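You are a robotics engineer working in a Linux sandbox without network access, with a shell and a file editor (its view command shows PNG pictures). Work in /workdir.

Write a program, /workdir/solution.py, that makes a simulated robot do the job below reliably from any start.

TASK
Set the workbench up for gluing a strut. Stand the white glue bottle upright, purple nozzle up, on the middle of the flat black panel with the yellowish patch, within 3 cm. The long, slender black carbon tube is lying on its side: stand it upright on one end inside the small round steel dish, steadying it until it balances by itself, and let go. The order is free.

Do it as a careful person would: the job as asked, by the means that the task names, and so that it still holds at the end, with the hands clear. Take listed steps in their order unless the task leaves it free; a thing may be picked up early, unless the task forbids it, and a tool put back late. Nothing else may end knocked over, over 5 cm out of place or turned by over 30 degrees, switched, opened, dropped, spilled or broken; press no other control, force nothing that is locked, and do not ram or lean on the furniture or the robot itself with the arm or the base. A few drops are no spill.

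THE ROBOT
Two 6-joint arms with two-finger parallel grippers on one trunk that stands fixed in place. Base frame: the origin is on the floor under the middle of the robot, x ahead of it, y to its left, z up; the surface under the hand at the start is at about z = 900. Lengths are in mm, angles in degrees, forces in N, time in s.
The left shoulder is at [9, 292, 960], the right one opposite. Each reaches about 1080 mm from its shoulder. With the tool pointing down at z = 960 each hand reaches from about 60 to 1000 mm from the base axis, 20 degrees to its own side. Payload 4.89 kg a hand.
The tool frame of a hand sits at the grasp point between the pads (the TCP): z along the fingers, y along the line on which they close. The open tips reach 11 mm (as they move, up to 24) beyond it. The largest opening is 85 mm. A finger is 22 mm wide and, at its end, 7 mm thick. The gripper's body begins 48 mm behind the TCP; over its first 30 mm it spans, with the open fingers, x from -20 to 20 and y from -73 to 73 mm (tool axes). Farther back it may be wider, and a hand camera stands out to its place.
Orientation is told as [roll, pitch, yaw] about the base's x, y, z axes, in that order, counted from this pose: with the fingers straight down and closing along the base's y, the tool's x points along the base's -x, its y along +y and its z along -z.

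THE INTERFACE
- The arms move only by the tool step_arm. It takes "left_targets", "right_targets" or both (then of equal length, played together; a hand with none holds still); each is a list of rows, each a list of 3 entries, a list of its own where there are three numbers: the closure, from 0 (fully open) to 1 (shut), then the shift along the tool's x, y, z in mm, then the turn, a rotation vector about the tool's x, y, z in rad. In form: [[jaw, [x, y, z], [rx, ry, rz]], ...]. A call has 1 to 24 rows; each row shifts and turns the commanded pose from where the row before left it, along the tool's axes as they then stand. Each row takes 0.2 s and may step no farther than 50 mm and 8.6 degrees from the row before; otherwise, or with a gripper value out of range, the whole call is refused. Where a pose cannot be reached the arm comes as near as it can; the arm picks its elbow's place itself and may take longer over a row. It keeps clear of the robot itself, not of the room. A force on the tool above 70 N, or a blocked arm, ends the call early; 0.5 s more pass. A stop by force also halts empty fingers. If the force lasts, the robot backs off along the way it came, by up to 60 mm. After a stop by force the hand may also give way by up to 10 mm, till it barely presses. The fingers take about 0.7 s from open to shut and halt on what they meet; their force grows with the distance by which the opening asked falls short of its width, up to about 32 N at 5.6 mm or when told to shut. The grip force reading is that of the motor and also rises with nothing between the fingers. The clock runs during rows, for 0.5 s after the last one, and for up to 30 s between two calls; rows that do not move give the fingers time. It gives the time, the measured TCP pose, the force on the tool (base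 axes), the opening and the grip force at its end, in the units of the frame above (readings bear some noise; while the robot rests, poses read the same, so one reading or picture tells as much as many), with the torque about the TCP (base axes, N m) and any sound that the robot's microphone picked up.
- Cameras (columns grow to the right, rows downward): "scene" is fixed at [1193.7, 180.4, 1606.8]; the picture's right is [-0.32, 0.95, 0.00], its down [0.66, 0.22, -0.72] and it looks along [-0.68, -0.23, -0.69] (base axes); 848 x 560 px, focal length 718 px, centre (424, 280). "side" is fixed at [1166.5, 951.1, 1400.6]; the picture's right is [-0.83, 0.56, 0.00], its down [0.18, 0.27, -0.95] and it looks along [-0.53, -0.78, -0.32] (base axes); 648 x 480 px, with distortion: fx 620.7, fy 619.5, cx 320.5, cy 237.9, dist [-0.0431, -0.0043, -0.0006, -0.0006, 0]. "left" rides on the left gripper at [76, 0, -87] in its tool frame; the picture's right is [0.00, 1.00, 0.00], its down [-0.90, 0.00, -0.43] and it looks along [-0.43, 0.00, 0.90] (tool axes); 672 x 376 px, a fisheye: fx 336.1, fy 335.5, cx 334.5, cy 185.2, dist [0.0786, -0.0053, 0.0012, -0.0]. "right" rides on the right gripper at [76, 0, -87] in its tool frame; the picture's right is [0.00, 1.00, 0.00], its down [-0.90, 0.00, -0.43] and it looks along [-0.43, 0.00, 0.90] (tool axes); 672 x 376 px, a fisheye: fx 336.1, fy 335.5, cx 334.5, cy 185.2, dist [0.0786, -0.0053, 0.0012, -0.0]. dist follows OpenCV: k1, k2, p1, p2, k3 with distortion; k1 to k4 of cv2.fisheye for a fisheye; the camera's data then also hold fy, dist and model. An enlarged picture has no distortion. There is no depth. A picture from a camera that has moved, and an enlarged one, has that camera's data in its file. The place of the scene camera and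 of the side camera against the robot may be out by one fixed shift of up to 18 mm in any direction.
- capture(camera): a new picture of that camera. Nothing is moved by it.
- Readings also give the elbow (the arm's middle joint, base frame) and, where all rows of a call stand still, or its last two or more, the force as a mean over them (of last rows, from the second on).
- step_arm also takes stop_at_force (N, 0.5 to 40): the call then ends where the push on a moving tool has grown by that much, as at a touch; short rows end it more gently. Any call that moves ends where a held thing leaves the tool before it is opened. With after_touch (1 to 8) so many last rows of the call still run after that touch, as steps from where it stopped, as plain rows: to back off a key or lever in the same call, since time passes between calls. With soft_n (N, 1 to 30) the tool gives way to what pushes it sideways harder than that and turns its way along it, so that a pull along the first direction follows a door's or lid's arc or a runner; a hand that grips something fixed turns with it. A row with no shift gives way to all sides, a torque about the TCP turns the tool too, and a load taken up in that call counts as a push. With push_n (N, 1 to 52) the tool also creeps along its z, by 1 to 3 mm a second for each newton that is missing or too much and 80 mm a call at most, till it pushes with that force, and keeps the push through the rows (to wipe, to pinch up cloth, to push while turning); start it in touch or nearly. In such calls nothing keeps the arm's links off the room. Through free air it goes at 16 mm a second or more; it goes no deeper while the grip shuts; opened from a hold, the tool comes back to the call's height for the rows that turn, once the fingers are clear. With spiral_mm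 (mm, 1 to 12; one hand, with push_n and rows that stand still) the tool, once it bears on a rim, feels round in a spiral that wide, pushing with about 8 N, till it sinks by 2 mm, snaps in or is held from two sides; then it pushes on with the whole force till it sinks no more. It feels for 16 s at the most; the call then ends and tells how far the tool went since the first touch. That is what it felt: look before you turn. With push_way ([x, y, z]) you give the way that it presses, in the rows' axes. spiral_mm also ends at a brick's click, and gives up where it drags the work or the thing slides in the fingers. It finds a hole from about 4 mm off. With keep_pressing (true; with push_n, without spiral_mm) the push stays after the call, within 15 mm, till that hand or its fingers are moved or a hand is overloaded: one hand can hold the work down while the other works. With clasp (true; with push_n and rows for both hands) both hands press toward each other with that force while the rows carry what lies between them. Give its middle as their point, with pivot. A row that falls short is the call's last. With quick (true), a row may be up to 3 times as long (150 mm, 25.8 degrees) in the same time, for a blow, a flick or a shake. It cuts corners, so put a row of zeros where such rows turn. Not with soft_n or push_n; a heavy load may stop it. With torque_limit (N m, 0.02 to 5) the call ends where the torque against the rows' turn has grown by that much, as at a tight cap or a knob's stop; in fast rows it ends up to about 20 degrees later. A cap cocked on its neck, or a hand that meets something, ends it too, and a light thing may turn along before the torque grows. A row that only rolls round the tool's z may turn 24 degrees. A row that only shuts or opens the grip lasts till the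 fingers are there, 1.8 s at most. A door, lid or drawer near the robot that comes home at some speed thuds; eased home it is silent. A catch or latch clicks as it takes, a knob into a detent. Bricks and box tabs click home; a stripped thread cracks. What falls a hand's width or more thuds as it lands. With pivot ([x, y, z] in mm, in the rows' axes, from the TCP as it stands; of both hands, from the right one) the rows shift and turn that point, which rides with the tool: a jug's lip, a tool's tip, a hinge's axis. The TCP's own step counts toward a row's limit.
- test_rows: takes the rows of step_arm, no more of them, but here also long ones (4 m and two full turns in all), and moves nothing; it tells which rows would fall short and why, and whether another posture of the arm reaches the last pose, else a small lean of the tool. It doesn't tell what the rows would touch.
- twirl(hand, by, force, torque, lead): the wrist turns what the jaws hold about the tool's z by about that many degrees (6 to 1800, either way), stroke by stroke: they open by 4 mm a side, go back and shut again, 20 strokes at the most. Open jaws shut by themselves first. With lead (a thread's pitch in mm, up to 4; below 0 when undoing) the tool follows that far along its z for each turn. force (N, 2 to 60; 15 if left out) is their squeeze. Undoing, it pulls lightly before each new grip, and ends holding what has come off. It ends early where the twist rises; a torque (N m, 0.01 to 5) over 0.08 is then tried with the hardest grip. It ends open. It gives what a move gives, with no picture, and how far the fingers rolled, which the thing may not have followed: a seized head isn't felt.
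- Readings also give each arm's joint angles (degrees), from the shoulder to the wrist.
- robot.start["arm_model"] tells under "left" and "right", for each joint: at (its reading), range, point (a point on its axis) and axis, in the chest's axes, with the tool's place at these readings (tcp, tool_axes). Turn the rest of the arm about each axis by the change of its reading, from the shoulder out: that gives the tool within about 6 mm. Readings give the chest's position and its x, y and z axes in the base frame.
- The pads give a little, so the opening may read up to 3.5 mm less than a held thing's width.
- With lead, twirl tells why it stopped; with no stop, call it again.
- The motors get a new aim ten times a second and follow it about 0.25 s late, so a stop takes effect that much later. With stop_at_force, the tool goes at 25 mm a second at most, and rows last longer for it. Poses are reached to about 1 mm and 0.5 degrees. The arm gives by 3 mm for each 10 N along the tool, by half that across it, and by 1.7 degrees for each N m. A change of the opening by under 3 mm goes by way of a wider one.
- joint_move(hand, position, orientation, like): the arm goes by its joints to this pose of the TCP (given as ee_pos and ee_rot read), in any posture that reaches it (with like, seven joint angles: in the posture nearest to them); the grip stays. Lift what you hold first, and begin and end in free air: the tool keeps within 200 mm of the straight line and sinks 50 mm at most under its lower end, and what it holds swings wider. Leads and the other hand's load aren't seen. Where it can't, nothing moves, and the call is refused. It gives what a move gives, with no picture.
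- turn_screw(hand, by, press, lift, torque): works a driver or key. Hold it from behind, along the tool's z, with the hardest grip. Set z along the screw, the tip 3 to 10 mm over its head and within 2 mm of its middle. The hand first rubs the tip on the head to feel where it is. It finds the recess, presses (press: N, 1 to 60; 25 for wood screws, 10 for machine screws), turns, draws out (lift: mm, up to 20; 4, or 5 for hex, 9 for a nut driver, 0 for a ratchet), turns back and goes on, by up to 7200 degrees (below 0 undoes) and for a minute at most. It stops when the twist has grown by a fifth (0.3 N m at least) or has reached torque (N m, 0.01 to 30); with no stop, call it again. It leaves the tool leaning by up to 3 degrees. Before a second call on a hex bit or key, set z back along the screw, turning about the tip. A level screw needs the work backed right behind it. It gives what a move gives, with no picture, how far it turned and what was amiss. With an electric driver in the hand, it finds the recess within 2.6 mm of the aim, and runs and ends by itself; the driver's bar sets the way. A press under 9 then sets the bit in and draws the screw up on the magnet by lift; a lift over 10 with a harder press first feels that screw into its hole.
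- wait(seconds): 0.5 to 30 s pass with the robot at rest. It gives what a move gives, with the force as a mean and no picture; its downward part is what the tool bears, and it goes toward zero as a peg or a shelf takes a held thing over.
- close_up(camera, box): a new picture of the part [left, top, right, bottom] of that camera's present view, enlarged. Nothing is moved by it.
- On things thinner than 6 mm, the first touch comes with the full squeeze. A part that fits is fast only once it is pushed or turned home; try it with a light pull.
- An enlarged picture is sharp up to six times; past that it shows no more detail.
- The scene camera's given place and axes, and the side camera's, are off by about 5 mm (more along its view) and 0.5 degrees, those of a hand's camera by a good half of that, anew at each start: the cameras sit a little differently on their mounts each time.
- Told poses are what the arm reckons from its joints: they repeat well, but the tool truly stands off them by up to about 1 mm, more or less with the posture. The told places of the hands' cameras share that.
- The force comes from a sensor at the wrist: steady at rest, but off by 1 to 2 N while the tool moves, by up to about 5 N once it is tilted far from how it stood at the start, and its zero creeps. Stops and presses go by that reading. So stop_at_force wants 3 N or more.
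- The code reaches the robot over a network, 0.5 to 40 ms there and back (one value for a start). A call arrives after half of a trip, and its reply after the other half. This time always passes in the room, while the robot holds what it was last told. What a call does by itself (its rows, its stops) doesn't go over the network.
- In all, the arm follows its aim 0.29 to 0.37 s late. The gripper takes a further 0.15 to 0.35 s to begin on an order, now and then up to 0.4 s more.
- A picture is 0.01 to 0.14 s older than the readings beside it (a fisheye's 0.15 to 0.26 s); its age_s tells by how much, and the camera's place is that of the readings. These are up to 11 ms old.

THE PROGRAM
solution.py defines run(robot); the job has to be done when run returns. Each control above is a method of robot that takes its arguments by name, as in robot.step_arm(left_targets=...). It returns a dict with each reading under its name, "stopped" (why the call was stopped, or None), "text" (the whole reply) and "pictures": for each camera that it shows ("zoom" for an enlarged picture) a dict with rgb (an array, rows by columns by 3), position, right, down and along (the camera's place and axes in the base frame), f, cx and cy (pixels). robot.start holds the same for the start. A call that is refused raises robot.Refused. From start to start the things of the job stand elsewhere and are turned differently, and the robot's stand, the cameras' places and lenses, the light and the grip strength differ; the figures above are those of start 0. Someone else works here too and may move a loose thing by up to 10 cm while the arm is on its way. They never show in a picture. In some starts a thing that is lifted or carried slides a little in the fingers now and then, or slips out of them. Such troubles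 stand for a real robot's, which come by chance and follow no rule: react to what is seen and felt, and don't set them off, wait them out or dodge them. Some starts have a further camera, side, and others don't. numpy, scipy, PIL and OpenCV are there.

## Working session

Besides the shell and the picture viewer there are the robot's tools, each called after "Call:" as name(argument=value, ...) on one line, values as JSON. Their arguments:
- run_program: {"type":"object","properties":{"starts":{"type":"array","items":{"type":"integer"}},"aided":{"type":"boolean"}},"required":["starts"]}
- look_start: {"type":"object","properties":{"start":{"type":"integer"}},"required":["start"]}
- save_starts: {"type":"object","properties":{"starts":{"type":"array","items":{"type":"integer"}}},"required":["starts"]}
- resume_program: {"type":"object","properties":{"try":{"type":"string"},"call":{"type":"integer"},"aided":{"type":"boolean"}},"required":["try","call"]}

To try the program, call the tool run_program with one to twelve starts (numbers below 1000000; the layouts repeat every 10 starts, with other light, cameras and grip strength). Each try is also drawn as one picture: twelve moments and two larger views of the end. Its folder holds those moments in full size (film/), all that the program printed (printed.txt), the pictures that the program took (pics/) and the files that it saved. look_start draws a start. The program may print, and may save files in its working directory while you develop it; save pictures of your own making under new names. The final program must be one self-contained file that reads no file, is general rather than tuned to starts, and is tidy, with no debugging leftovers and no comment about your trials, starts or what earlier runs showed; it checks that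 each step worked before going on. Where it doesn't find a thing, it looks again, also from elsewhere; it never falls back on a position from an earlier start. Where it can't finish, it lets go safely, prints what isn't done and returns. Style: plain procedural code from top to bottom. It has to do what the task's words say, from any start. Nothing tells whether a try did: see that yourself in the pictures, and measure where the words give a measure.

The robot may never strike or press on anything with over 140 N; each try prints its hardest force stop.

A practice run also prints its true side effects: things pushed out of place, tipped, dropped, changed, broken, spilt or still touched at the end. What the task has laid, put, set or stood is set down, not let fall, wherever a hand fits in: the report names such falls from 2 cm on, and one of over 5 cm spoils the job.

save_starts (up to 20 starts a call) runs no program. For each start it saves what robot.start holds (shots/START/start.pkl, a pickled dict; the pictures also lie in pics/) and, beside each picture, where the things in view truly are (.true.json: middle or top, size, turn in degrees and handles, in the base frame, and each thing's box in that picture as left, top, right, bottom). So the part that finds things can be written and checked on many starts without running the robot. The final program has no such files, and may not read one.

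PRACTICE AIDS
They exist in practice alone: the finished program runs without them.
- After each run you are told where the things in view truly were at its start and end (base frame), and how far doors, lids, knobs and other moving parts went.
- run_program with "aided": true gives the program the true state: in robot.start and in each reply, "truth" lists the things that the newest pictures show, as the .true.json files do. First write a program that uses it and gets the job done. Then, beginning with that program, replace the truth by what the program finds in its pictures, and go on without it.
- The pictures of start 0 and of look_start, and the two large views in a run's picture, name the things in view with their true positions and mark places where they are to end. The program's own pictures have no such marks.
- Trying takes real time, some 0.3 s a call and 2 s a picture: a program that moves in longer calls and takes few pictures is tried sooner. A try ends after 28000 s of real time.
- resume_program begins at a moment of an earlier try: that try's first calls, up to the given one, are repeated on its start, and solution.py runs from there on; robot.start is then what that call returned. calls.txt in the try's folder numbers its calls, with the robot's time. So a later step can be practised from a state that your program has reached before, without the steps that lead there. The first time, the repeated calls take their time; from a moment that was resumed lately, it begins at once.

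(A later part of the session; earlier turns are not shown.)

```bash
cd /workdir && cat dev/p1.py
```

```text
"""Stand the glue bottle on the black panel, then stand the carbon tube in the steel dish.

The bottle goes first, so that nothing has to be carried past the balanced tube. Everything is
found with the hand cameras. Lengths are in mm and angles in degrees, in the base frame.
"""
import cv2
import numpy as np
from scipy import ndimage, sparse
from scipy.sparse.csgraph import dijkstra
from scipy.spatial.transform import Rotation

BENCH = 900.0                            # height of the bench top
TUBE_LENGTH, TUBE_RADIUS = 400.0, 11.0
DISH_RADIUS, DISH_RIM, DISH_FLOOR = 50.0, 41.0, 7.0
PANEL_LENGTH, PANEL_WIDTH, PANEL_TOP = 160.0, 110.0, 4.0
BOTTLE_WIDTH, BOTTLE_DEPTH, BOTTLE_TOP = 66.0, 42.0, 175.0
BOTTLE_SHOULDER, BOTTLE_CAP = 98.0, 142.0  # heights over the bottle's foot

CAP_GRIP, BODY_GRIP = 150.0, 78.0        # heights over its foot at which the bottle is gripped
TUBE_GRIP = 13.0                         # how far beyond the TCP the tube lies in the fingers
HOVER = BENCH + BOTTLE_TOP + 50          # height at which the fingers clear the standing bottle
CARRY_LOW, CARRY_HIGH = 18.0, 62.0       # gap under a load over bare bench, and over other things
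LOOKOUTS = [(410, 260, 1450, 8), (500, 240, 1380, 14), (400, 430, 1420, 0)]  # camera x, |y|, z, lean

UP = np.array([0.0, 0.0, 1.0])
TOOL_DOWN = np.diag([-1.0, 1.0, -1.0])
HAND_CAMERA = np.array([76.0, 0.0, -87.0])
SIDE = {"left": 1, "right": -1}
OTHER = {"left": "right", "right": "left"}

CELL = 2.5                               # the bench is mapped on a grid with cells of this size
GRID = np.stack(np.meshgrid(np.arange(380, 1000, CELL), np.arange(-760, 760, CELL), indexing="ij"), -1)

now = {}                                 # the robot's latest readings
jaw = {"left": 0.0, "right": 0.0}        # the closure that each gripper was last told
standing = {}                            # tall things to keep off, name: (top middle, radius)


# ---------------------------------------------------------------- geometry

def unit(vector):
    return vector / np.linalg.norm(vector)


def gap(a, b):
    """Distance between two points as seen from above."""
    return float(np.linalg.norm(np.asarray(a)[:2] - np.asarray(b)[:2]))


def at_height(point, z):
    return np.array([point[0], point[1], z], float)


def towards(heading):
    return np.array([np.cos(np.radians(heading)), np.sin(np.radians(heading)), 0.0])


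def heading_of(vector):
    return float(np.degrees(np.arctan2(vector[1], vector[0])))


def wrap(angle, period=360.0):
    return (angle + period / 2) % period - period / 2


def turned(rotvec):
    return cv2.Rodrigues(np.asarray(rotvec, float))[0]


def rotvec_of(matrix):
    return Rotation.from_matrix(matrix).as_rotvec()


def facing(heading, lean=0.0):
    """Tool axes with the fingers leaning from straight down towards a heading, camera behind."""
    return turned(UP * np.radians(heading)) @ turned([0, -np.radians(lean), 0]) @ TOOL_DOWN


def camera_at(position, heading, lean):
    """The tool pose that puts the hand's camera at this position."""
    axes = facing(heading, lean)
    return np.asarray(position, float) - axes @ HAND_CAMERA, axes


# ---------------------------------------------------------------- pictures

def bend(view, angle):
    """Fisheye image radius, in focal lengths, of a ray at this angle (rad) from the optical axis."""
    return angle * np.polyval([*view["dist"][::-1], 1.0], angle ** 2)


def project(view, points):
    offset = points - view["position"]
    x, y, z = offset @ view["right"], offset @ view["down"], offset @ view["along"]
    radius = np.hypot(x, y) + 1e-9
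    scale = bend(view, np.arctan2(radius, z)) / radius
    return np.stack([view["cx"] + view["f"] * x * scale, view["cy"] + view["fy"] * y * scale], -1)


def ray(view, u, v):
    x, y = (u - view["cx"]) / view["f"], (v - view["cy"]) / view["fy"]
    radius = np.hypot(x, y) + 1e-9
    angles = np.linspace(0, 1.5, 300)
    angle = np.interp(radius, bend(view, angles), angles)
    return np.sin(angle) * (x * view["right"] + y * view["down"]) / radius + np.cos(angle) * view["along"]


def sample(view, layer, points):
    """A layer of the view at a two-dimensional array of points; NaN where they are not seen."""
    pixels = project(view, points).astype(np.float32)
    return cv2.remap(view[layer], pixels, None, cv2.INTER_LINEAR, borderValue=float("nan"))


def grid_at(height):
    return np.dstack([GRID, np.full(GRID.shape[:2], BENCH + height)])


def classify(picture):
    """Add layers that tell, against the colour of the wood, what is dark, purple or a thing at all."""
    view = dict(picture)
    red, green, blue = cv2.split(np.log(cv2.GaussianBlur(picture["rgb"].astype(np.float32), (0, 0), 0.7) + 10))
    rows, columns = np.indices(red.shape)
    across, below = np.abs(columns - view["cx"]) / view["f"], (rows - view["cy"]) / view["f"] - 0.125
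    fingers = (below > 0) & (across > 0.29) & ((across < 0.46 + 1.2 * below) | (below > 0.23))
    view["light"] = np.where(fingers, np.nan, (red + green + blue) / 3)
    view["warm"] = red - blue
    view["magenta"] = (red + blue) / 2 - green

    bench = grid_at(0)[::6, ::6]
    colours = np.stack([sample(view, layer, bench).ravel() for layer in ("light", "warm", "magenta")], -1)
    colours = colours[np.isfinite(colours).all(-1)]
    light, warm, magenta = np.median(colours[colours[:, 1] >= np.percentile(colours[:, 1], 45)], axis=0)

    view["dark"] = np.clip((light - view["light"] - 0.3) / 0.3, 0, 1)
    view["thing"] = np.maximum(np.clip((0.75 - view["warm"] / warm) / 0.35, 0, 1), view["dark"])
    view["purple"] = (view["magenta"] > magenta + 0.28) & (view["warm"] < 0.2 * warm)
    return view


def look(robot, hand):
    return classify(robot.capture(camera=hand)["pictures"][hand])


def plan_view(views, layer, height, combine=np.fmin):
    """A layer of the views, laid on a level plane over the bench; 0.5 where none of them sees it."""
    return np.nan_to_num(combine.reduce([sample(view, layer, grid_at(height)) for view in views]), nan=0.5)


def best_match(plan, shape, reach, headings):
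    """Where a shape stands out best on a plan view: its score (1 at best), middle and heading.

    shape(along, across) gives the masks of the shape itself and of a margin that differs from it.
    """
    steps = CELL * np.arange(-int(reach / CELL), int(reach / CELL) + 1)
    offsets = np.stack(np.meshgrid(steps, steps, indexing="ij"), -1)
    matches = []
    for heading in headings:
        inside, margin = shape(np.abs(offsets @ towards(heading)[:2]), np.abs(offsets @ towards(heading + 90)[:2]))
        kernel = (inside / inside.sum() - margin / margin.sum()).astype(np.float32)
        scores = cv2.filter2D(plan - 0.5, -1, kernel, borderType=cv2.BORDER_CONSTANT)
        cell = np.unravel_index(scores.argmax(), scores.shape)
        matches.append((float(scores[cell]), GRID[cell], heading))
    return max(matches, key=lambda match: match[0])


# ---------------------------------------------------------------- the panel and the dish

def panel_shape(along, across):
    outside = np.maximum(along - PANEL_LENGTH / 2, across - PANEL_WIDTH / 2)
    patch = np.hypot(along, across) < 18
    return (outside < 0) & (outside > -20), (outside > 0) & (outside < 12) | patch


def dish_shape(along, across):
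    outside = np.hypot(along, across) - DISH_RADIUS
    return (outside < 0) & (outside > -16), (outside > 0) & (outside < 12)


def panel_in(views):
    """The middle and the heading of the panel, or None."""
    plan = plan_view(views, "dark", PANEL_TOP, np.fmax)
    score, middle, heading = best_match(plan, panel_shape, 120, range(0, 180, 5))
    return (at_height(middle, BENCH + PANEL_TOP), heading) if score > 0.6 else None


def dish_in(views):
    """The middle of the dish's floor, or None."""
    score, middle, _ = best_match(plan_view(views, "thing", DISH_RIM), dish_shape, 65, [0])
    return at_height(middle, BENCH + DISH_FLOOR) if score > 0.6 else None


# ---------------------------------------------------------------- the bottle

def cap_in(view):
    """The pixel and the radius of the thickest purple blob, which is the bottle's cap, or None."""
    depth = ndimage.distance_transform_edt(ndimage.binary_closing(view["purple"]))
    if depth.max() < 3:
        return None
    cores, _ = ndimage.label(depth > 0.75 * depth.max())
    row, column = ndimage.center_of_mass(cores == cores.flat[depth.argmax()])
    return np.array([column, row]), float(depth.max())


def cap_at_height(view, z):
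    """Where the cap is if it is at this height, or None."""
    cap = cap_in(view)
    if cap is None:
        return None
    direction = ray(view, *cap[0])
    return view["position"] + direction * (z - view["position"][2]) / direction[2]


def bottle_outline(cap, axis, wide):
    """Points whose hull is the bottle's body, from its foot to its neck."""
    angles = np.linspace(0, 2 * np.pi, 24, endpoint=False)[:, None]
    thin = np.cross(axis, wide)
    oval = [np.sign(part) * np.abs(part) ** 0.8 for part in (np.cos(angles), np.sin(angles))]
    body = oval[0] * wide * BOTTLE_WIDTH / 2 + oval[1] * thin * BOTTLE_DEPTH / 2
    neck = (np.cos(angles) * wide + np.sin(angles) * thin) * 12
    foot = cap - axis * BOTTLE_CAP
    return np.vstack([foot + body, foot + axis * BOTTLE_SHOULDER + body, cap - axis * 9 + neck])


def outline_mask(view, outline):
    hull = cv2.convexHull(np.round(project(view, outline) * 8).astype(np.int32))
    return cv2.fillConvexPoly(np.zeros(view["thing"].shape, np.uint8), hull, 1, shift=3) > 0


def bottle_in(views):
    """The bottle as two views show it, or None.

    Its heading is that of its wide side where it is upright, else that from its foot to its cap.
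    """
    caps = [cap_in(view) for view in views]
    if any(cap is None for cap in caps):
        return None
    rays = [ray(view, *cap[0]) for view, cap in zip(views, caps)]
    baseline = views[1]["position"] - views[0]["position"]
    ranges = np.linalg.lstsq(np.c_[rays[0], -rays[1]], baseline, rcond=None)[0]
    points = [view["position"] + direction * length for view, direction, length in zip(views, rays, ranges)]
    height = np.mean(points, axis=0)[2] - BENCH
    if np.linalg.norm(points[0] - points[1]) > 10 or not -10 < height < BOTTLE_TOP + 30:
        return None

    upright = height > BOTTLE_CAP - 22
    if upright:
        height, rise = BOTTLE_CAP, 90.0
    elif height < BOTTLE_DEPTH / 2 + 12:
        height, rise = BOTTLE_DEPTH / 2, 0.0
    else:
        rise = np.degrees(np.arcsin((height - BOTTLE_DEPTH / 2) / BOTTLE_CAP))
    cap = np.mean([cap_at_height(view, BENCH + height) for view in views], axis=0)
    likeness = [np.nan_to_num(view["thing"] - 0.5 * view["dark"] - 0.35) for view in views]
    fits = []
    for heading in range(0, 180 if upright else 360, 3):
        axis = towards(heading) * np.cos(np.radians(rise)) + UP * np.sin(np.radians(rise))
        outline = bottle_outline(cap, axis, towards(heading if upright else heading + 90))
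        score = sum(like[outline_mask(view, outline)].sum() for view, like in zip(views, likeness))
        fits.append((score, dict(cap=cap, axis=axis, upright=upright, rise=rise, heading=heading)))
    score, bottle = max(fits, key=lambda fit: fit[0])
    return bottle if score > 0 else None


# ---------------------------------------------------------------- the tube

def tube_shape(along, across):
    outside = np.maximum(along - TUBE_LENGTH / 2, across - TUBE_RADIUS - 1)
    return outside < 0, (outside > 2) & (outside < 14)


def lying_tube_in(views):
    """The two ends of the tube as it lies on the bench, roughly, or None."""
    matches = [best_match(plan_view([view], "dark", TUBE_RADIUS), tube_shape, 220, range(0, 180, 2))
               for view in views]
    score, middle, heading = max(matches, key=lambda match: match[0])
    half = towards(heading) * TUBE_LENGTH / 2
    return at_height(middle, BENCH + TUBE_RADIUS) + np.array([-half, half]) if score > 0.45 else None


def tube_edges(view, ends, stations, offsets):
    """How well a dark bar of the tube's width shows at stations along a line and offsets from it.

    Also gives the direction of the offsets, which is square to the line and to the view.
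    """
    normal = unit(np.cross(ends[1] - ends[0], ends[0] - view["position"]))
    middles = ends[0] + stations[:, None, None] * (ends[1] - ends[0]) + offsets[None, :, None] * normal
    strength = 0
    for way in (normal, -normal):
        outer, inner = (sample(view, "light", middles + way * (TUBE_RADIUS + step)) for step in (2.2, -2.2))
        strength = strength + np.nan_to_num(np.tanh(2.5 * (outer - inner))) / 2
    return strength, normal


def fit_tube(views, ends, slack):
    """Move the ends sideways, by about slack at most, onto the tube in the views; None if one lacks it."""
    stations = np.linspace(0.02, 0.98, 60)
    for reach in (slack, 5):
        offsets = np.linspace(-reach, reach, 81)
        pairs = np.indices((81, 81)).reshape(2, -1)
        lines = np.rint(np.outer(pairs[0], 1 - stations) + np.outer(pairs[1], stations)).astype(int)
        normals, shifts = [], []
        for view in views:
            strength, normal = tube_edges(view, ends, stations, offsets)
            scores = strength[np.arange(len(stations)), lines].mean(1)
            if scores.max() < 0.3:
                return None
            normals.append(normal)
            shifts.append(offsets[pairs[:, scores.argmax()]])
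        ends = ends + (np.linalg.pinv(normals, rcond=0.05) @ shifts).T
    return ends


def fit_tube_ends(views, ends):
    """Slide the ends along their line until they match those of the tube on the wood."""
    axis = unit(ends[1] - ends[0])
    places = np.arange(-120, TUBE_LENGTH + 121)
    evidence = 0
    for view in views:
        strength, _ = tube_edges(view, ends, places / TUBE_LENGTH, np.zeros(1))
        wood = 1 - sample(view, "thing", ends[0] + places[:, None, None] * axis)
        evidence = evidence + (strength - np.nan_to_num(wood))[:, 0]
    start = places[np.convolve(evidence, np.ones(int(TUBE_LENGTH) + 1), "valid").argmax()]
    return ends[0] + np.outer([start, start + TUBE_LENGTH], axis)
```

```bash
cd /workdir && cat dev/p2.py && cat dev/trace.py dev/mk.sh
```

```text
# ---------------------------------------------------------------- the arms

def pose(hand):
    axes = Rotation.from_euler("xyz", now[hand + "_ee_rot"], degrees=True).as_matrix() @ TOOL_DOWN
    return np.array(now[hand + "_ee_pos"], float), axes


def opening(hand):
    return now[hand + "_grip_width"]


def steps_between(start, goal, length, angle):
    """Poses on the straight way to a goal, no more than a length and an angle apart."""
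    shift, turn = goal[0] - start[0], rotvec_of(start[1].T @ goal[1])
    count = int(np.ceil(max(1, np.linalg.norm(shift) / length, np.degrees(np.linalg.norm(turn)) / angle)))
    return [(start[0] + shift * k / count, start[1] @ turned(turn * k / count)) for k in range(1, count + 1)]


def arm_at(hand, angles):
    """The tool's position and axes, and each joint's place and axis, at these joint angles."""
    model = now["arm_model"][hand]
    axes, shift = np.eye(3), np.array(now["chest position"], float)
    points, ways = [], []
    for point, way, change in zip(np.array(model["point"]), np.array(model["axis"]), angles - model["at"]):
        points.append(axes @ point + shift)
        ways.append(axes @ way)
        axes = axes @ turned(way * np.radians(change))
        shift = points[-1] - axes @ point
    return axes @ model["tcp"] + shift, axes @ np.transpose(model["tool_axes"]), np.array(points), np.array(ways)


def solve_arm(hand, goal, angles):
    """Joint angles near the given ones for a tool pose, well inside their ranges, or None."""
    low, high = np.transpose(now["arm_model"][hand]["range"])
    margin = np.where(high > low, 8, 0)
    for _ in range(25):
        position, axes, points, ways = arm_at(hand, angles)
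        error = np.r_[goal[0] - position, 200 * rotvec_of(goal[1] @ axes.T)]
        if np.linalg.norm(error) < 1:
            inside = np.all(angles >= low + margin) and np.all(angles <= high - margin)
            return angles if inside and abs(angles[5]) > 12 else None
        jacobian = np.vstack([np.cross(ways, position - points).T, 200 * ways.T])
        change = jacobian.T @ np.linalg.solve(jacobian @ jacobian.T + 25 * np.eye(6), error)
        angles = angles + np.degrees(change) / max(1, np.abs(change).max() / 0.3)
    return None


def arm_is_clear(hand, angles):
    """Whether wrist and camera stay over the bench, and the arm off the tall things."""
    position, axes, points, _ = arm_at(hand, angles)
    camera = position + axes @ HAND_CAMERA
    if points[3:6, 2].min() < BENCH + 85 or camera[2] < BENCH + 50:
        return False
    corners = np.vstack([points[3:], position])
    links = np.linspace(corners[:-1], corners[1:], 8).reshape(-1, 3)
    return not any(gap(point, top) < radius + 65 and point[2] < top[2] + 65
                   for top, radius in standing.values() for point in links)


def poses_in_reach(hand, poses):
    """How many of the poses the hand can go through in turn, on straight ways from where it is."""
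    start, angles = pose(hand), np.array(now[hand + "_joint angles"], float)
    for count, goal in enumerate(poses):
        for step in steps_between(start, goal, 50, 12):
            angles = solve_arm(hand, step, angles)
            if angles is None or not arm_is_clear(hand, angles):
                return count
        start = goal
    return len(poses)


def in_reach(hand, poses):
    return poses_in_reach(hand, poses) == len(poses)


def send(robot, hand, rows, **options):
    """Play rows for one hand; tells whether all of them ran."""
    for first in range(0, len(rows), 24):
        now.update(robot.step_arm(**{hand + "_targets": rows[first:first + 24]}, **options))
        if now["stopped"]:
            return False
    return True


def follow(robot, hand, poses, speed=200, force=None):
    """Go straight through the poses (speed in mm/s), stopping at a force; tells whether it got there."""
    rows, last = [], pose(hand)
    for goal in poses:
        for step in steps_between(last, goal, speed * 0.2, np.clip(speed / 20, 3, 8)):
            rows.append([jaw[hand], (last[1].T @ (step[0] - last[0])).tolist(),
                         rotvec_of(last[1].T @ step[1]).tolist()])
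            last = step
    ran = send(robot, hand, rows, **({"stop_at_force": force} if force else {}))
    return ran and np.linalg.norm(pose(hand)[0] - last[0]) < 6


def shift_by(robot, hand, offset, speed=100, force=None):
    position, axes = pose(hand)
    return follow(robot, hand, [(position + offset, axes)], speed, force)


def rise_to(robot, hand, z):
    shift_by(robot, hand, UP * max(0, z - pose(hand)[0][2]))


def grip(robot, hand, closure, pause=0.0):
    """Set the closure, hold still for a pause, and give the opening."""
    jaw[hand] = closure
    send(robot, hand, [[closure, [0, 0, 0], [0, 0, 0]]] * (1 + int(pause / 0.2)))
    return opening(hand)


def touch_down(robot, hand, depth, speed):
    """Lower by up to a depth until two light stops in a row come at one height; tells if they did."""
    position, axes = pose(hand)
    last_stop = np.inf
    for _ in range(8):
        if follow(robot, hand, [(position - UP * depth, axes)], speed, force=3):
            return False
        height = pose(hand)[0][2]
        if abs(height - last_stop) < 2.5:
            return True
        last_stop = height
    return False


def lookout(hand, place=LOOKOUTS[0]):
    x, y, z, lean = place
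    return camera_at([x, SIDE[hand] * y, z], 0, lean)


def park(robot, hand, place=LOOKOUTS[0]):
    goal = lookout(hand, place)
    if np.linalg.norm(pose(hand)[0] - goal[0]) > 5:
        follow(robot, hand, [goal])


def search(robot, *finders):
    """Look over the bench from one lookout after another till every finder has found its thing.

    Gives the finds (None for a thing not found) and the last views.
    """
    finds, views = [None] * len(finders), []
    for place in LOOKOUTS:
        for hand in SIDE:
            if place is LOOKOUTS[0] or in_reach(hand, [lookout(hand, place)]):
                park(robot, hand, place)
        views = [look(robot, hand) for hand in SIDE]
        finds = [finder(views) if find is None else find for find, finder in zip(finds, finders)]
        if all(find is not None for find in finds):
            break
    for hand in SIDE:
        park(robot, hand)
    return finds, views


def two_views(robot, hand, target, offsets):
    """Views of a target from the first two of these camera offsets that the hand can take up."""
    views = []
    for offset in offsets:
        slant = np.degrees(np.arctan2(np.hypot(*offset[:2]), offset[2]))
        viewpoint = camera_at(target + offset, heading_of(-offset), slant - 17)
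        if len(views) < 2 and in_reach(hand, [viewpoint]) and follow(robot, hand, [viewpoint]):
            views.append(look(robot, hand))
    return views if len(views) == 2 else None


def nearer_hand(point):
    return "left" if point[1] > 0 else "right"


# ---------------------------------------------------------------- free room on the bench

def cell_of(point):
    index = np.rint((point[:2] - GRID[0, 0]) / CELL).astype(int)
    return tuple(np.clip(index, 0, np.array(GRID.shape[:2]) - 1))


def distance_from(mask):
    return ndimage.distance_transform_edt(~mask) * CELL


def obstacles(views, bottle, panel, dish):
    """The cells where the bottle cannot stand: off the bench, not seen, or taken by another thing."""
    blocked = ndimage.binary_opening(plan_view(views, "thing", TUBE_RADIUS) >= 0.5)
    along, across = (np.abs((GRID - panel[0][:2]) @ towards(panel[1] + turn)[:2]) for turn in (0, 90))
    blocked &= (along > PANEL_LENGTH / 2 + 12) | (across > PANEL_WIDTH / 2 + 12)
    for point in np.linspace(bottle["cap"] + bottle["axis"] * 10, bottle["cap"] - bottle["axis"] * 125, 10):
        blocked &= np.linalg.norm(GRID - point[:2], axis=-1) > 45
    return blocked | (np.linalg.norm(GRID - dish[:2], axis=-1) < DISH_RADIUS)


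def spare_room(blocked, edgewise):
    """For each cell, the room left round the bottle: turned any way, or with its wide side along y."""
    if not edgewise:
        return distance_from(blocked) - np.hypot(BOTTLE_WIDTH, BOTTLE_DEPTH) / 2
    smear = np.ones((1, 2 * int(BOTTLE_WIDTH / 3 / CELL) + 1), bool)
    return distance_from(ndimage.binary_dilation(blocked, smear)) - BOTTLE_DEPTH / 2 - 2


def near_edge(blocked):
    """The cells so close to the bench's front edge that a toppling bottle could go over it."""
    return distance_from(np.cumsum(~blocked, axis=0) == 0) < 90


def find_route(blocked, start, goal):
    """Waypoints from start to goal that keep to bare bench, well away from things and the edge."""
    room = spare_room(blocked, edgewise=True)
    cost = (1 + 40 * (room < 4) + 6 * np.exp(-np.maximum(room, 0) / 12) + 8 * near_edge(blocked)).ravel()
    cells = np.arange(cost.size).reshape(blocked.shape)
    moves = [(cells[:-1], cells[1:], 1), (cells[:, :-1], cells[:, 1:], 1),
             (cells[:-1, :-1], cells[1:, 1:], 2 ** 0.5), (cells[:-1, 1:], cells[1:, :-1], 2 ** 0.5)]
    links = np.hstack([[a.ravel(), b.ravel(), (cost[a] + cost[b]).ravel() * length] for a, b, length in moves])
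    graph = sparse.csr_matrix((links[2], links[:2].astype(int)), shape=(cost.size, cost.size))
    _, onward = dijkstra(graph, directed=False, indices=cells[cell_of(goal)], return_predecessors=True)
    path = [cells[cell_of(start)]]
    while onward[path[-1]] >= 0:
        path.append(onward[path[-1]])
    picks = np.linspace(0, len(path) - 1, 2 + len(path) // 18).astype(int)
    return [start[:2], *GRID.reshape(-1, 2)[np.array(path)[picks[1:-1]]], goal[:2]]


def is_free(room, start, end):
    return all(room[cell_of(point)] > 3 for point in np.linspace(start, end, 15))


def free_spot(blocked, near, radius):
    """The place closest to a point that has bare bench for a radius round it."""
    cost = np.linalg.norm(GRID - near[:2], axis=-1)
    cost += 20 * np.maximum(0, radius - distance_from(blocked)) + 200 * near_edge(blocked)
    return GRID[np.unravel_index(cost.argmin(), cost.shape)]


# ---------------------------------------------------------------- placing the bottle

def rough_cap_in(views):
    """Where the cap is if the bottle stands, by the view that shows it largest, or None."""
    shown = [(cap[1], view) for view in views if (cap := cap_in(view))]
    return cap_at_height(max(shown, key=lambda pair: pair[0])[1], BENCH + BOTTLE_CAP) if shown else None


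def inspect_bottle(robot, rough_cap):
    """Look at the bottle from close by, and from elsewhere if need be; gives it and the views."""
    hand = nearer_hand(rough_cap)
    offsets = np.array([[-130, -90, 260], [-130, 90, 260], [-230, 70, 300], [-230, -70, 300], [-60, 0, 280]])
    for choice in (offsets, offsets[::-1]):
        views = two_views(robot, hand, rough_cap, choice)
        bottle = views and bottle_in(views)
        if bottle:
            return bottle, views
    return None, []


def plan_carry(bottle, route, blocked):
    """Choose the hand and the grip that take the bottle farthest along the route, or None.

    Fingers straight down on its flat sides come first; they lean only where the reach asks for it.
    Gives the hand, the axes for gripping and for carrying, and the legs as (end, is it free).
    """
    any_way, edgewise = spare_room(blocked, False), spare_room(blocked, True)
    for lean in (0, 20, 35):
        plans = []
        for hand in SIDE:
            if lean:
                outward = heading_of(route[0] - np.array(now[hand + "_elbow"][:2]))
                turns = [(outward, outward)]
            else:
                turns = [(bottle["heading"], 90), (bottle["heading"] - 180, -90)]
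            for first, then in turns:
                if abs(first) > 140:
                    continue
                gripping, carrying = facing(first, lean), facing(then, lean)
                room = any_way if lean else edgewise
                legs = [(route[0], is_free(any_way if abs(first - then) > 10 else room, route[0], route[0]))]
                legs += [(end, is_free(room, start, end)) for start, end in zip(route, route[1:])]
                poses = [(at_height(route[0], HOVER), gripping)]
                poses += [(at_height(end, HOVER), carrying) for end in route]
                count = poses_in_reach(hand, poses) - 1
                while 0 < count < len(route) and not is_free(room, route[count - 1], route[count - 1]):
                    count -= 1
                if count == len(route) or count > 2:
                    plans.append((hand, gripping, carrying, legs[:count]))
        if plans:
            return max(plans, key=lambda plan: len(plan[3]))
    return None


def has_slid(robot, hand, gripped):
    """Whether the cap has left the place in the fingers that it had when it was gripped."""
    cap = cap_in(look(robot, hand)) if opening(hand) > 24 else None
    return cap is None or np.linalg.norm(cap[0] - gripped[0]) > 14 or abs(cap[1] / gripped[1] - 1) > 0.15


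def dish_has_moved(robot, hand, dish):
    seen = dish_in([look(robot, hand)])
    return seen is not None and gap(seen, dish) > 18


def carry_bottle(robot, bottle, goal, dish, blocked):
    """Take the standing bottle by its cap and carry it towards the goal, as far as one hand gets.

    It goes slowly and just over the bench, and is set down early if it slides or the way changes.
    """
    plan = plan_carry(bottle, find_route(blocked, bottle["cap"], goal), blocked)
    if plan is None:
        return
    hand, gripping, carrying, legs = plan
    park(robot, OTHER[hand])
    if not follow(robot, hand, [(at_height(bottle["cap"], HOVER), gripping)]):
        return
    cap = cap_at_height(look(robot, hand), BENCH + BOTTLE_CAP)
    if cap is None or gap(cap, bottle["cap"]) > 15:
        return
    follow(robot, hand, [(at_height(cap, HOVER - 20), gripping)], 100)
    arrived = follow(robot, hand, [(at_height(cap, BENCH + CAP_GRIP), gripping)], 25, force=6)
    gripped = cap_in(look(robot, hand)) if arrived and 24 < grip(robot, hand, 1.0) < 36 else None

    for end, free in legs if gripped else []:
        z = BENCH + CAP_GRIP + (CARRY_LOW if free else CARRY_HIGH)
        position, axes = pose(hand)
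        if abs(z - position[2]) > 5:
            follow(robot, hand, [(at_height(position, z), axes)], 40)
            if has_slid(robot, hand, gripped) and (free or opening(hand) < 8):
                break
        if not follow(robot, hand, [(at_height(end, z), carrying)], 25, force=6):
            break
        if has_slid(robot, hand, gripped) and (free or opening(hand) < 8):
            break
        if free and gap(end, dish) < 250 and dish_has_moved(robot, OTHER[hand], dish):
            break

    if gripped and opening(hand) > 8:
        touch_down(robot, hand, pose(hand)[0][2] - BENCH - CAP_GRIP + 10, 10)
    grip(robot, hand, 0.0)
    rise_to(robot, hand, HOVER)


def sweep(start, end, first, last):
    """Poses from one point to another while (heading, lean) goes from first to last."""
    return [(point, facing(*angles)) for point, angles in zip(np.linspace(start, end, 7), np.linspace(first, last, 7))]


def plan_righting(bottle, blocked):
    """A hand and its poses for a fallen bottle (over it, at it, then on to where it is lowered), or None.

    If no hand can turn it upright from where it lies, it is first laid down in a handier place.
    """
    middle = bottle["cap"] - bottle["axis"] * (BOTTLE_CAP - BODY_GRIP)
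    middle[2] = max(middle[2], BENCH + 26)
    heading, hands = wrap(bottle["heading"]), [nearer_hand(middle), OTHER[nearer_hand(middle)]]
    spot = at_height(free_spot(blocked, middle, 60), BENCH + BODY_GRIP + 45)
    options = [(hand, spot, (heading, lean - 90 + bottle["rise"]), (end, lean))
               for lean in (45, 55) for hand in hands for end in (np.clip(heading, -45, 45), 0, heading)]
    for hand in hands:
        spot = at_height(free_spot(blocked, np.array([660, SIDE[hand] * 380]), 100), BENCH + 26 + CARRY_HIGH)
        for first, rise in ((heading, bottle["rise"]), (wrap(heading + 180), -bottle["rise"])):
            options.append((hand, spot, (first, rise), (np.copysign(90, first), 0)))
    for hand, spot, first, last in options:
        axes, lifted = facing(*first), middle + UP * CARRY_HIGH
        poses = [(middle + UP * 130, axes), (middle, axes), (lifted, axes),
                 *sweep(at_height(spot, lifted[2]), spot, first, last)]
        lowered, over = (spot - UP * 45, poses[-1][1]), (at_height(spot, HOVER), poses[-1][1])
        if in_reach(hand, [*poses, lowered, over, lookout(hand)]):
            return hand, poses
    return None


def right_bottle(robot, bottle, blocked):
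    """Take a fallen bottle by its body and stand it up on a free spot."""
    for hand in SIDE:
        park(robot, hand)
    plan = plan_righting(bottle, blocked)
    if plan is None:
        return
    hand, poses = plan
    follow(robot, hand, [poses[0], (poses[1][0] + UP * 55, poses[1][1])])
    follow(robot, hand, [poses[1]], 25, force=6)
    if pose(hand)[0][2] < poses[1][0][2] + 12 and 35 < grip(robot, hand, 1.0) < 76:
        follow(robot, hand, poses[2:], 60)
        if opening(hand) > 8:
            touch_down(robot, hand, pose(hand)[0][2] - BENCH - 20, 10)
    grip(robot, hand, 0.0)
    shift_by(robot, hand, -pose(hand)[1][:, 2] * 120)
    rise_to(robot, hand, HOVER + 30)


def place_bottle(robot):
    """Look and carry, by turns, until the bottle is seen standing on the middle of the panel."""
    standing.pop("bottle", None)
    bottle = None
    for _ in range(20):
        (rough_cap, panel, dish), views = search(robot, rough_cap_in, panel_in, dish_in)
        if rough_cap is None or panel is None or dish is None:
            break
        bottle, close_views = inspect_bottle(robot, rough_cap)
        if bottle is None:
            continue
        if bottle["upright"] and gap(bottle["cap"], panel[0]) < 16:
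            standing["bottle"] = at_height(bottle["cap"], panel[0][2] + BOTTLE_TOP), BOTTLE_WIDTH / 2
            return True
        blocked = obstacles(views + close_views, bottle, panel, dish)
        if bottle["upright"]:
            carry_bottle(robot, bottle, panel[0], dish, blocked)
        else:
            right_bottle(robot, bottle, blocked)
    if bottle:
        standing["bottle"] = bottle["cap"] + UP * (BOTTLE_TOP - BOTTLE_CAP), BOTTLE_WIDTH / 2
    return False


# ---------------------------------------------------------------- standing the tube up

def inspect_lying_tube(robot, ends):
    """The ends of the lying tube by two close views, or None."""
    middle = ends.mean(0)
    across = towards(wrap(heading_of(ends[1] - ends[0]) + 90, 180))
    offsets = [UP * 370 - across * distance for distance in (190, 40, 300)]
    views = two_views(robot, "right" if middle[1] < 120 else "left", middle, offsets)
    ends = views and fit_tube(views, ends, 30)
    if ends is None:
        return None
    ends = fit_tube_ends(views, ends)
    if ends[:, 2].max() < BENCH + TUBE_RADIUS + 14:
        ends[:, 2] = BENCH + TUBE_RADIUS
    return ends


def holding(middle, heading, rise):
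    """The tool pose that holds the tube by its middle, its head towards a heading and raised by an angle."""
    axes = facing(heading, rise)
    return middle - axes[:, 2] * TUBE_GRIP, axes


def raising(ends, heading):
    """Poses that lift the tube off the bench and tip it upright, the fingers then towards a heading."""
    middle, axis = ends.mean(0), unit(ends[1] - ends[0])
    first = heading + wrap(heading_of(axis) - heading), np.degrees(np.arcsin(axis[2]))
    poses = [holding(middle, *first)]
    for turn, rise in np.linspace(first, (heading, 90), 10):
        z = ends[:, 2].min() - TUBE_RADIUS + CARRY_HIGH + TUBE_LENGTH / 2 * abs(np.sin(np.radians(rise)))
        poses.append(holding(at_height(middle, max(z, middle[2] + 20) + 5), turn, rise))
    return poses


def plan_raising(ends, dish):
    """The hand, the ends as (foot, head) and the heading with which the tube gets into the dish, or None."""
    for hand in ("right", "left"):
        for heading in -SIDE[hand] * np.array([45, 30, 15, 60, 0]):
            for order in sorted((ends, ends[::-1]), key=lambda pair: (pair[0] - pair[1]) @ towards(heading)):
                poses = raising(order, heading)
                over, placed = (holding(dish + UP * (TUBE_LENGTH / 2 + lift), heading, 90) for lift in (CARRY_HIGH, 0))
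                drawn_back = placed[0] - placed[1][:, 2] * 110, placed[1]
                hover = poses[0][0] + UP * 140, poses[0][1]
                if in_reach(hand, [hover, *poses, over, placed, drawn_back, lookout(hand)]):
                    return hand, order, heading
    return None


def pick_up_tube(robot, hand, ends, heading):
    """Grip the tube by its middle and tip it upright; gives the poses gone through, or None."""
    position, axes = raising(ends, heading)[0]
    if not follow(robot, hand, [(position + UP * 140, axes)]):
        return None
    views = [look(robot, hand)]
    seen = fit_tube(views, ends, 15)
    if seen is None:
        return None
    poses = raising(fit_tube_ends(views, seen), heading)
    position, axes = poses[0]
    grip(robot, hand, 0.4)
    follow(robot, hand, [(position + UP * 100, axes), (position + UP * 42, axes)], 150)
    follow(robot, hand, [(position + UP * 8, axes)], 25, force=6)
    if touch_down(robot, hand, pose(hand)[0][2] - position[2] + 10, 7):
        shift_by(robot, hand, UP * 4)
    if abs(grip(robot, hand, 1.0) - 2 * TUBE_RADIUS) < 5:
        poses[0] = pose(hand)
        if follow(robot, hand, poses[1:], 75) and opening(hand) > TUBE_RADIUS:
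            return poses
    lay_tube_back(robot, hand, poses[:2])
    return None


def lay_tube_back(robot, hand, poses):
    """Go back through the poses that raised the tube, if it is still held, and let go of it."""
    if abs(opening(hand) - 2 * TUBE_RADIUS) < 5:
        follow(robot, hand, poses[:0:-1], 75)
        touch_down(robot, hand, pose(hand)[0][2] - poses[0][0][2] + 5, 15)
    grip(robot, hand, 0.4)
    rise_to(robot, hand, HOVER)
    grip(robot, hand, 0.0)


def held_ends(hand):
    """Where foot and head of the tube are if it sits in the fingers as it was gripped."""
    position, axes = pose(hand)
    return position + axes[:, 2] * TUBE_GRIP + np.outer([1, -1], axes[:, 0]) * TUBE_LENGTH / 2


def inspect_upright_tube(robot, holder, ends, dish):
    """The ends of the upright tube and the dish, as the other hand sees them from two sides, or None."""
    watcher = OTHER[holder]
    offsets = [towards(SIDE[watcher] * bearing) * 320 + UP * 290 for bearing in (100, 170, 135, 85)]
    target = at_height(ends[0], BENCH + 140)
    for choice in (offsets, offsets[::-1]):
        views = two_views(robot, watcher, target, choice)
        if views:
            seen, seen_dish = fit_tube(views, ends, 25), dish_in(views)
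            if seen is not None and seen_dish is not None and gap(seen_dish, dish) < 150:
                return seen, seen_dish
    return None


def tilt_of(ends):
    return np.degrees(np.arccos(unit(ends[1] - ends[0])[2]))


def seat_tube(robot, hand, dish):
    """Bring the held tube down on the middle of the dish's floor until it is seen to stand plumb there."""
    position, axes = pose(hand)
    hover = position[2]
    follow(robot, hand, [(position + at_height(dish - held_ends(hand)[0], 0), axes)], 75)
    ends, touching = held_ends(hand), False
    for _ in range(8):
        seen = inspect_upright_tube(robot, hand, ends, dish) if opening(hand) > TUBE_RADIUS else None
        if seen is None:
            break
        ends, dish = seen
        if touching and tilt_of(ends) < 1.4 and gap(ends[0], dish) < 11:
            return ends
        position, axes = pose(hand)
        in_hand = (ends - position) @ axes
        axis = unit(ends[1] - ends[0])
        plumb = turned(np.cross(axis, UP) * (tilt_of(ends) > 0.9))
        goal = at_height(dish - plumb @ (ends[0] - position), hover), plumb @ axes
        if not in_reach(hand, [goal]):
            break
        follow(robot, hand, [(at_height(position, hover), axes), goal], 60)
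        touching = False
        if gap(ends[0], dish) < 25 and tilt_of(ends) < 4:
            shift_by(robot, hand, UP * (dish[2] + 14 - held_ends(hand)[0][2]), 20, force=4)
            touching = touch_down(robot, hand, held_ends(hand)[0][2] - dish[2] + 12, 5)
        position, axes = pose(hand)
        ends = position + in_hand @ axes.T
    rise_to(robot, hand, hover)
    return None


def release_tube(robot, hand):
    """Ease the fingers off, let the tube settle between them, then open and draw the hand back."""
    grip(robot, hand, 0.67, pause=2.0)
    grip(robot, hand, 0.45, pause=1.0)
    grip(robot, hand, 0.0, pause=0.4)
    shift_by(robot, hand, -pose(hand)[1][:, 2] * 110, 60)


def stand_tube(robot):
    """Pick the tube up and stand it in the dish, until it is seen to stand there by itself."""
    for _ in range(6):
        (ends, dish), _ = search(robot, lying_tube_in, dish_in)
        if ends is None or dish is None:
            return False
        ends = inspect_lying_tube(robot, ends)
        park(robot, "left")
        plan = None if ends is None else plan_raising(ends, dish)
        if plan is None:
            continue
        hand, ends, heading = plan
        park(robot, OTHER[hand])
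        poses = pick_up_tube(robot, hand, ends, heading)
        if poses is None:
            continue
        ends = seat_tube(robot, hand, dish)
        if ends is None:
            park(robot, OTHER[hand])
            lay_tube_back(robot, hand, poses)
            continue
        release_tube(robot, hand)
        park(robot, hand)
        seen = inspect_upright_tube(robot, hand, ends, at_height(ends[0], dish[2]))
        if seen and tilt_of(seen[0]) < 3 and gap(seen[0][0], seen[1]) < DISH_RADIUS - TUBE_RADIUS:
            standing["tube"] = at_height(seen[0][1], dish[2] + TUBE_LENGTH), TUBE_RADIUS + 30
            return True
    return False


# ---------------------------------------------------------------- the job

def bottle_is_on_panel(robot):
    (cap, panel), _ = search(robot, rough_cap_in, panel_in)
    return cap is not None and panel is not None and gap(cap, panel[0]) < 24


def run(robot):
    now.update(robot.start)
    bottle_placed = place_bottle(robot)
    tube_stands = stand_tube(robot)
    if bottle_placed and not bottle_is_on_panel(robot):
        bottle_placed = place_bottle(robot)
    for hand in SIDE:
        park(robot, hand)
    print("The glue bottle stands on the panel." if bottle_placed
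          else "Not done: the glue bottle does not stand on the middle of the panel.")
    print("The tube stands in the dish." if tube_stands
          else "Not done: the tube does not stand in the dish.")


# ---- development tracing
import functools as _ft, time as _time, pickle as _pk
_log=open('log.txt','w');_depth=[0]
def _f(x):
    if isinstance(x,dict):
        if 'rgb' in x: return 'view'
        return '{'+' '.join(f'{k}:{_f(v)}' for k,v in x.items())+'}'
    if isinstance(x,np.ndarray):
        if x.size>12: return 'arr'
        if x.shape==(3,3): return 'R'+str(Rotation.from_matrix(x@TOOL_DOWN).as_euler('xyz',degrees=True).round().astype(int).tolist())
        return str(x.round(1).tolist())
    if isinstance(x,(list,tuple)):
        return '['+' '.join(_f(v) for v in x)+']' if len(x)<5 else f'[{len(x)}: {_f(x[0])} .. {_f(x[-1])}]'
    if isinstance(x,(float,np.floating)): return f'{x:.2f}'
    if callable(x) or type(x).__name__=='Robot': return ''
    return str(x)
def _wrap(name,args=True):
    fn=globals()[name]
    def w(*a,**k):
        _depth[0]+=1;t=_time.process_time()
        try: r=fn(*a,**k)
        finally: _depth[0]-=1
        extra=''
        if name in('follow','grip','touch_down'):
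            h=a[1];extra=f" at {now[h+'_ee_pos']} w{now[h+'_grip_width']} F{now[h+'_wrist_force']} {(now['stopped'] or '')[:75]}"
        if name=='inspect_upright_tube' and r: extra=f' tilt {tilt_of(r[0]):.2f} off {gap(r[0][0],r[1]):.1f}'
        _log.write(f"{now.get('time_s')} {' '*_depth[0]}{name} {_f(list(a[1:] if name!='has_slid' else a[2:])) if args else ''} -> {_f(r)}{extra}\n");_log.flush()
        return r
    globals()[name]=w
import warnings as _w;_w.simplefilter('ignore')
for _n in 'follow grip touch_down has_slid'.split(): _wrap(_n)
for _n in 'best_match cap_in bottle_in plan_carry dish_has_moved carry_bottle plan_righting right_bottle place_bottle inspect_lying_tube plan_raising pick_up_tube lay_tube_back inspect_upright_tube seat_tube stand_tube bottle_is_on_panel fit_tube'.split(): _wrap(_n,False)
_fr=find_route;_nr=[0]
def find_route(b,s,g):
    r=_fr(b,s,g);im=cv2.cvtColor((~b).astype(np.uint8)*255,cv2.COLOR_GRAY2BGR)
    for p in r: cv2.circle(im,tuple(int(v) for v in cell_of(p)[::-1]),2,(0,0,255),-1)
    cv2.imwrite(f'route{_nr[0]}.png',im);_nr[0]+=1;return r
#!/bin/sh
cd /workdir; cat dev/p1.py dev/p2.py "$@" > solution.py; python3 -m py_compile solution.py
```

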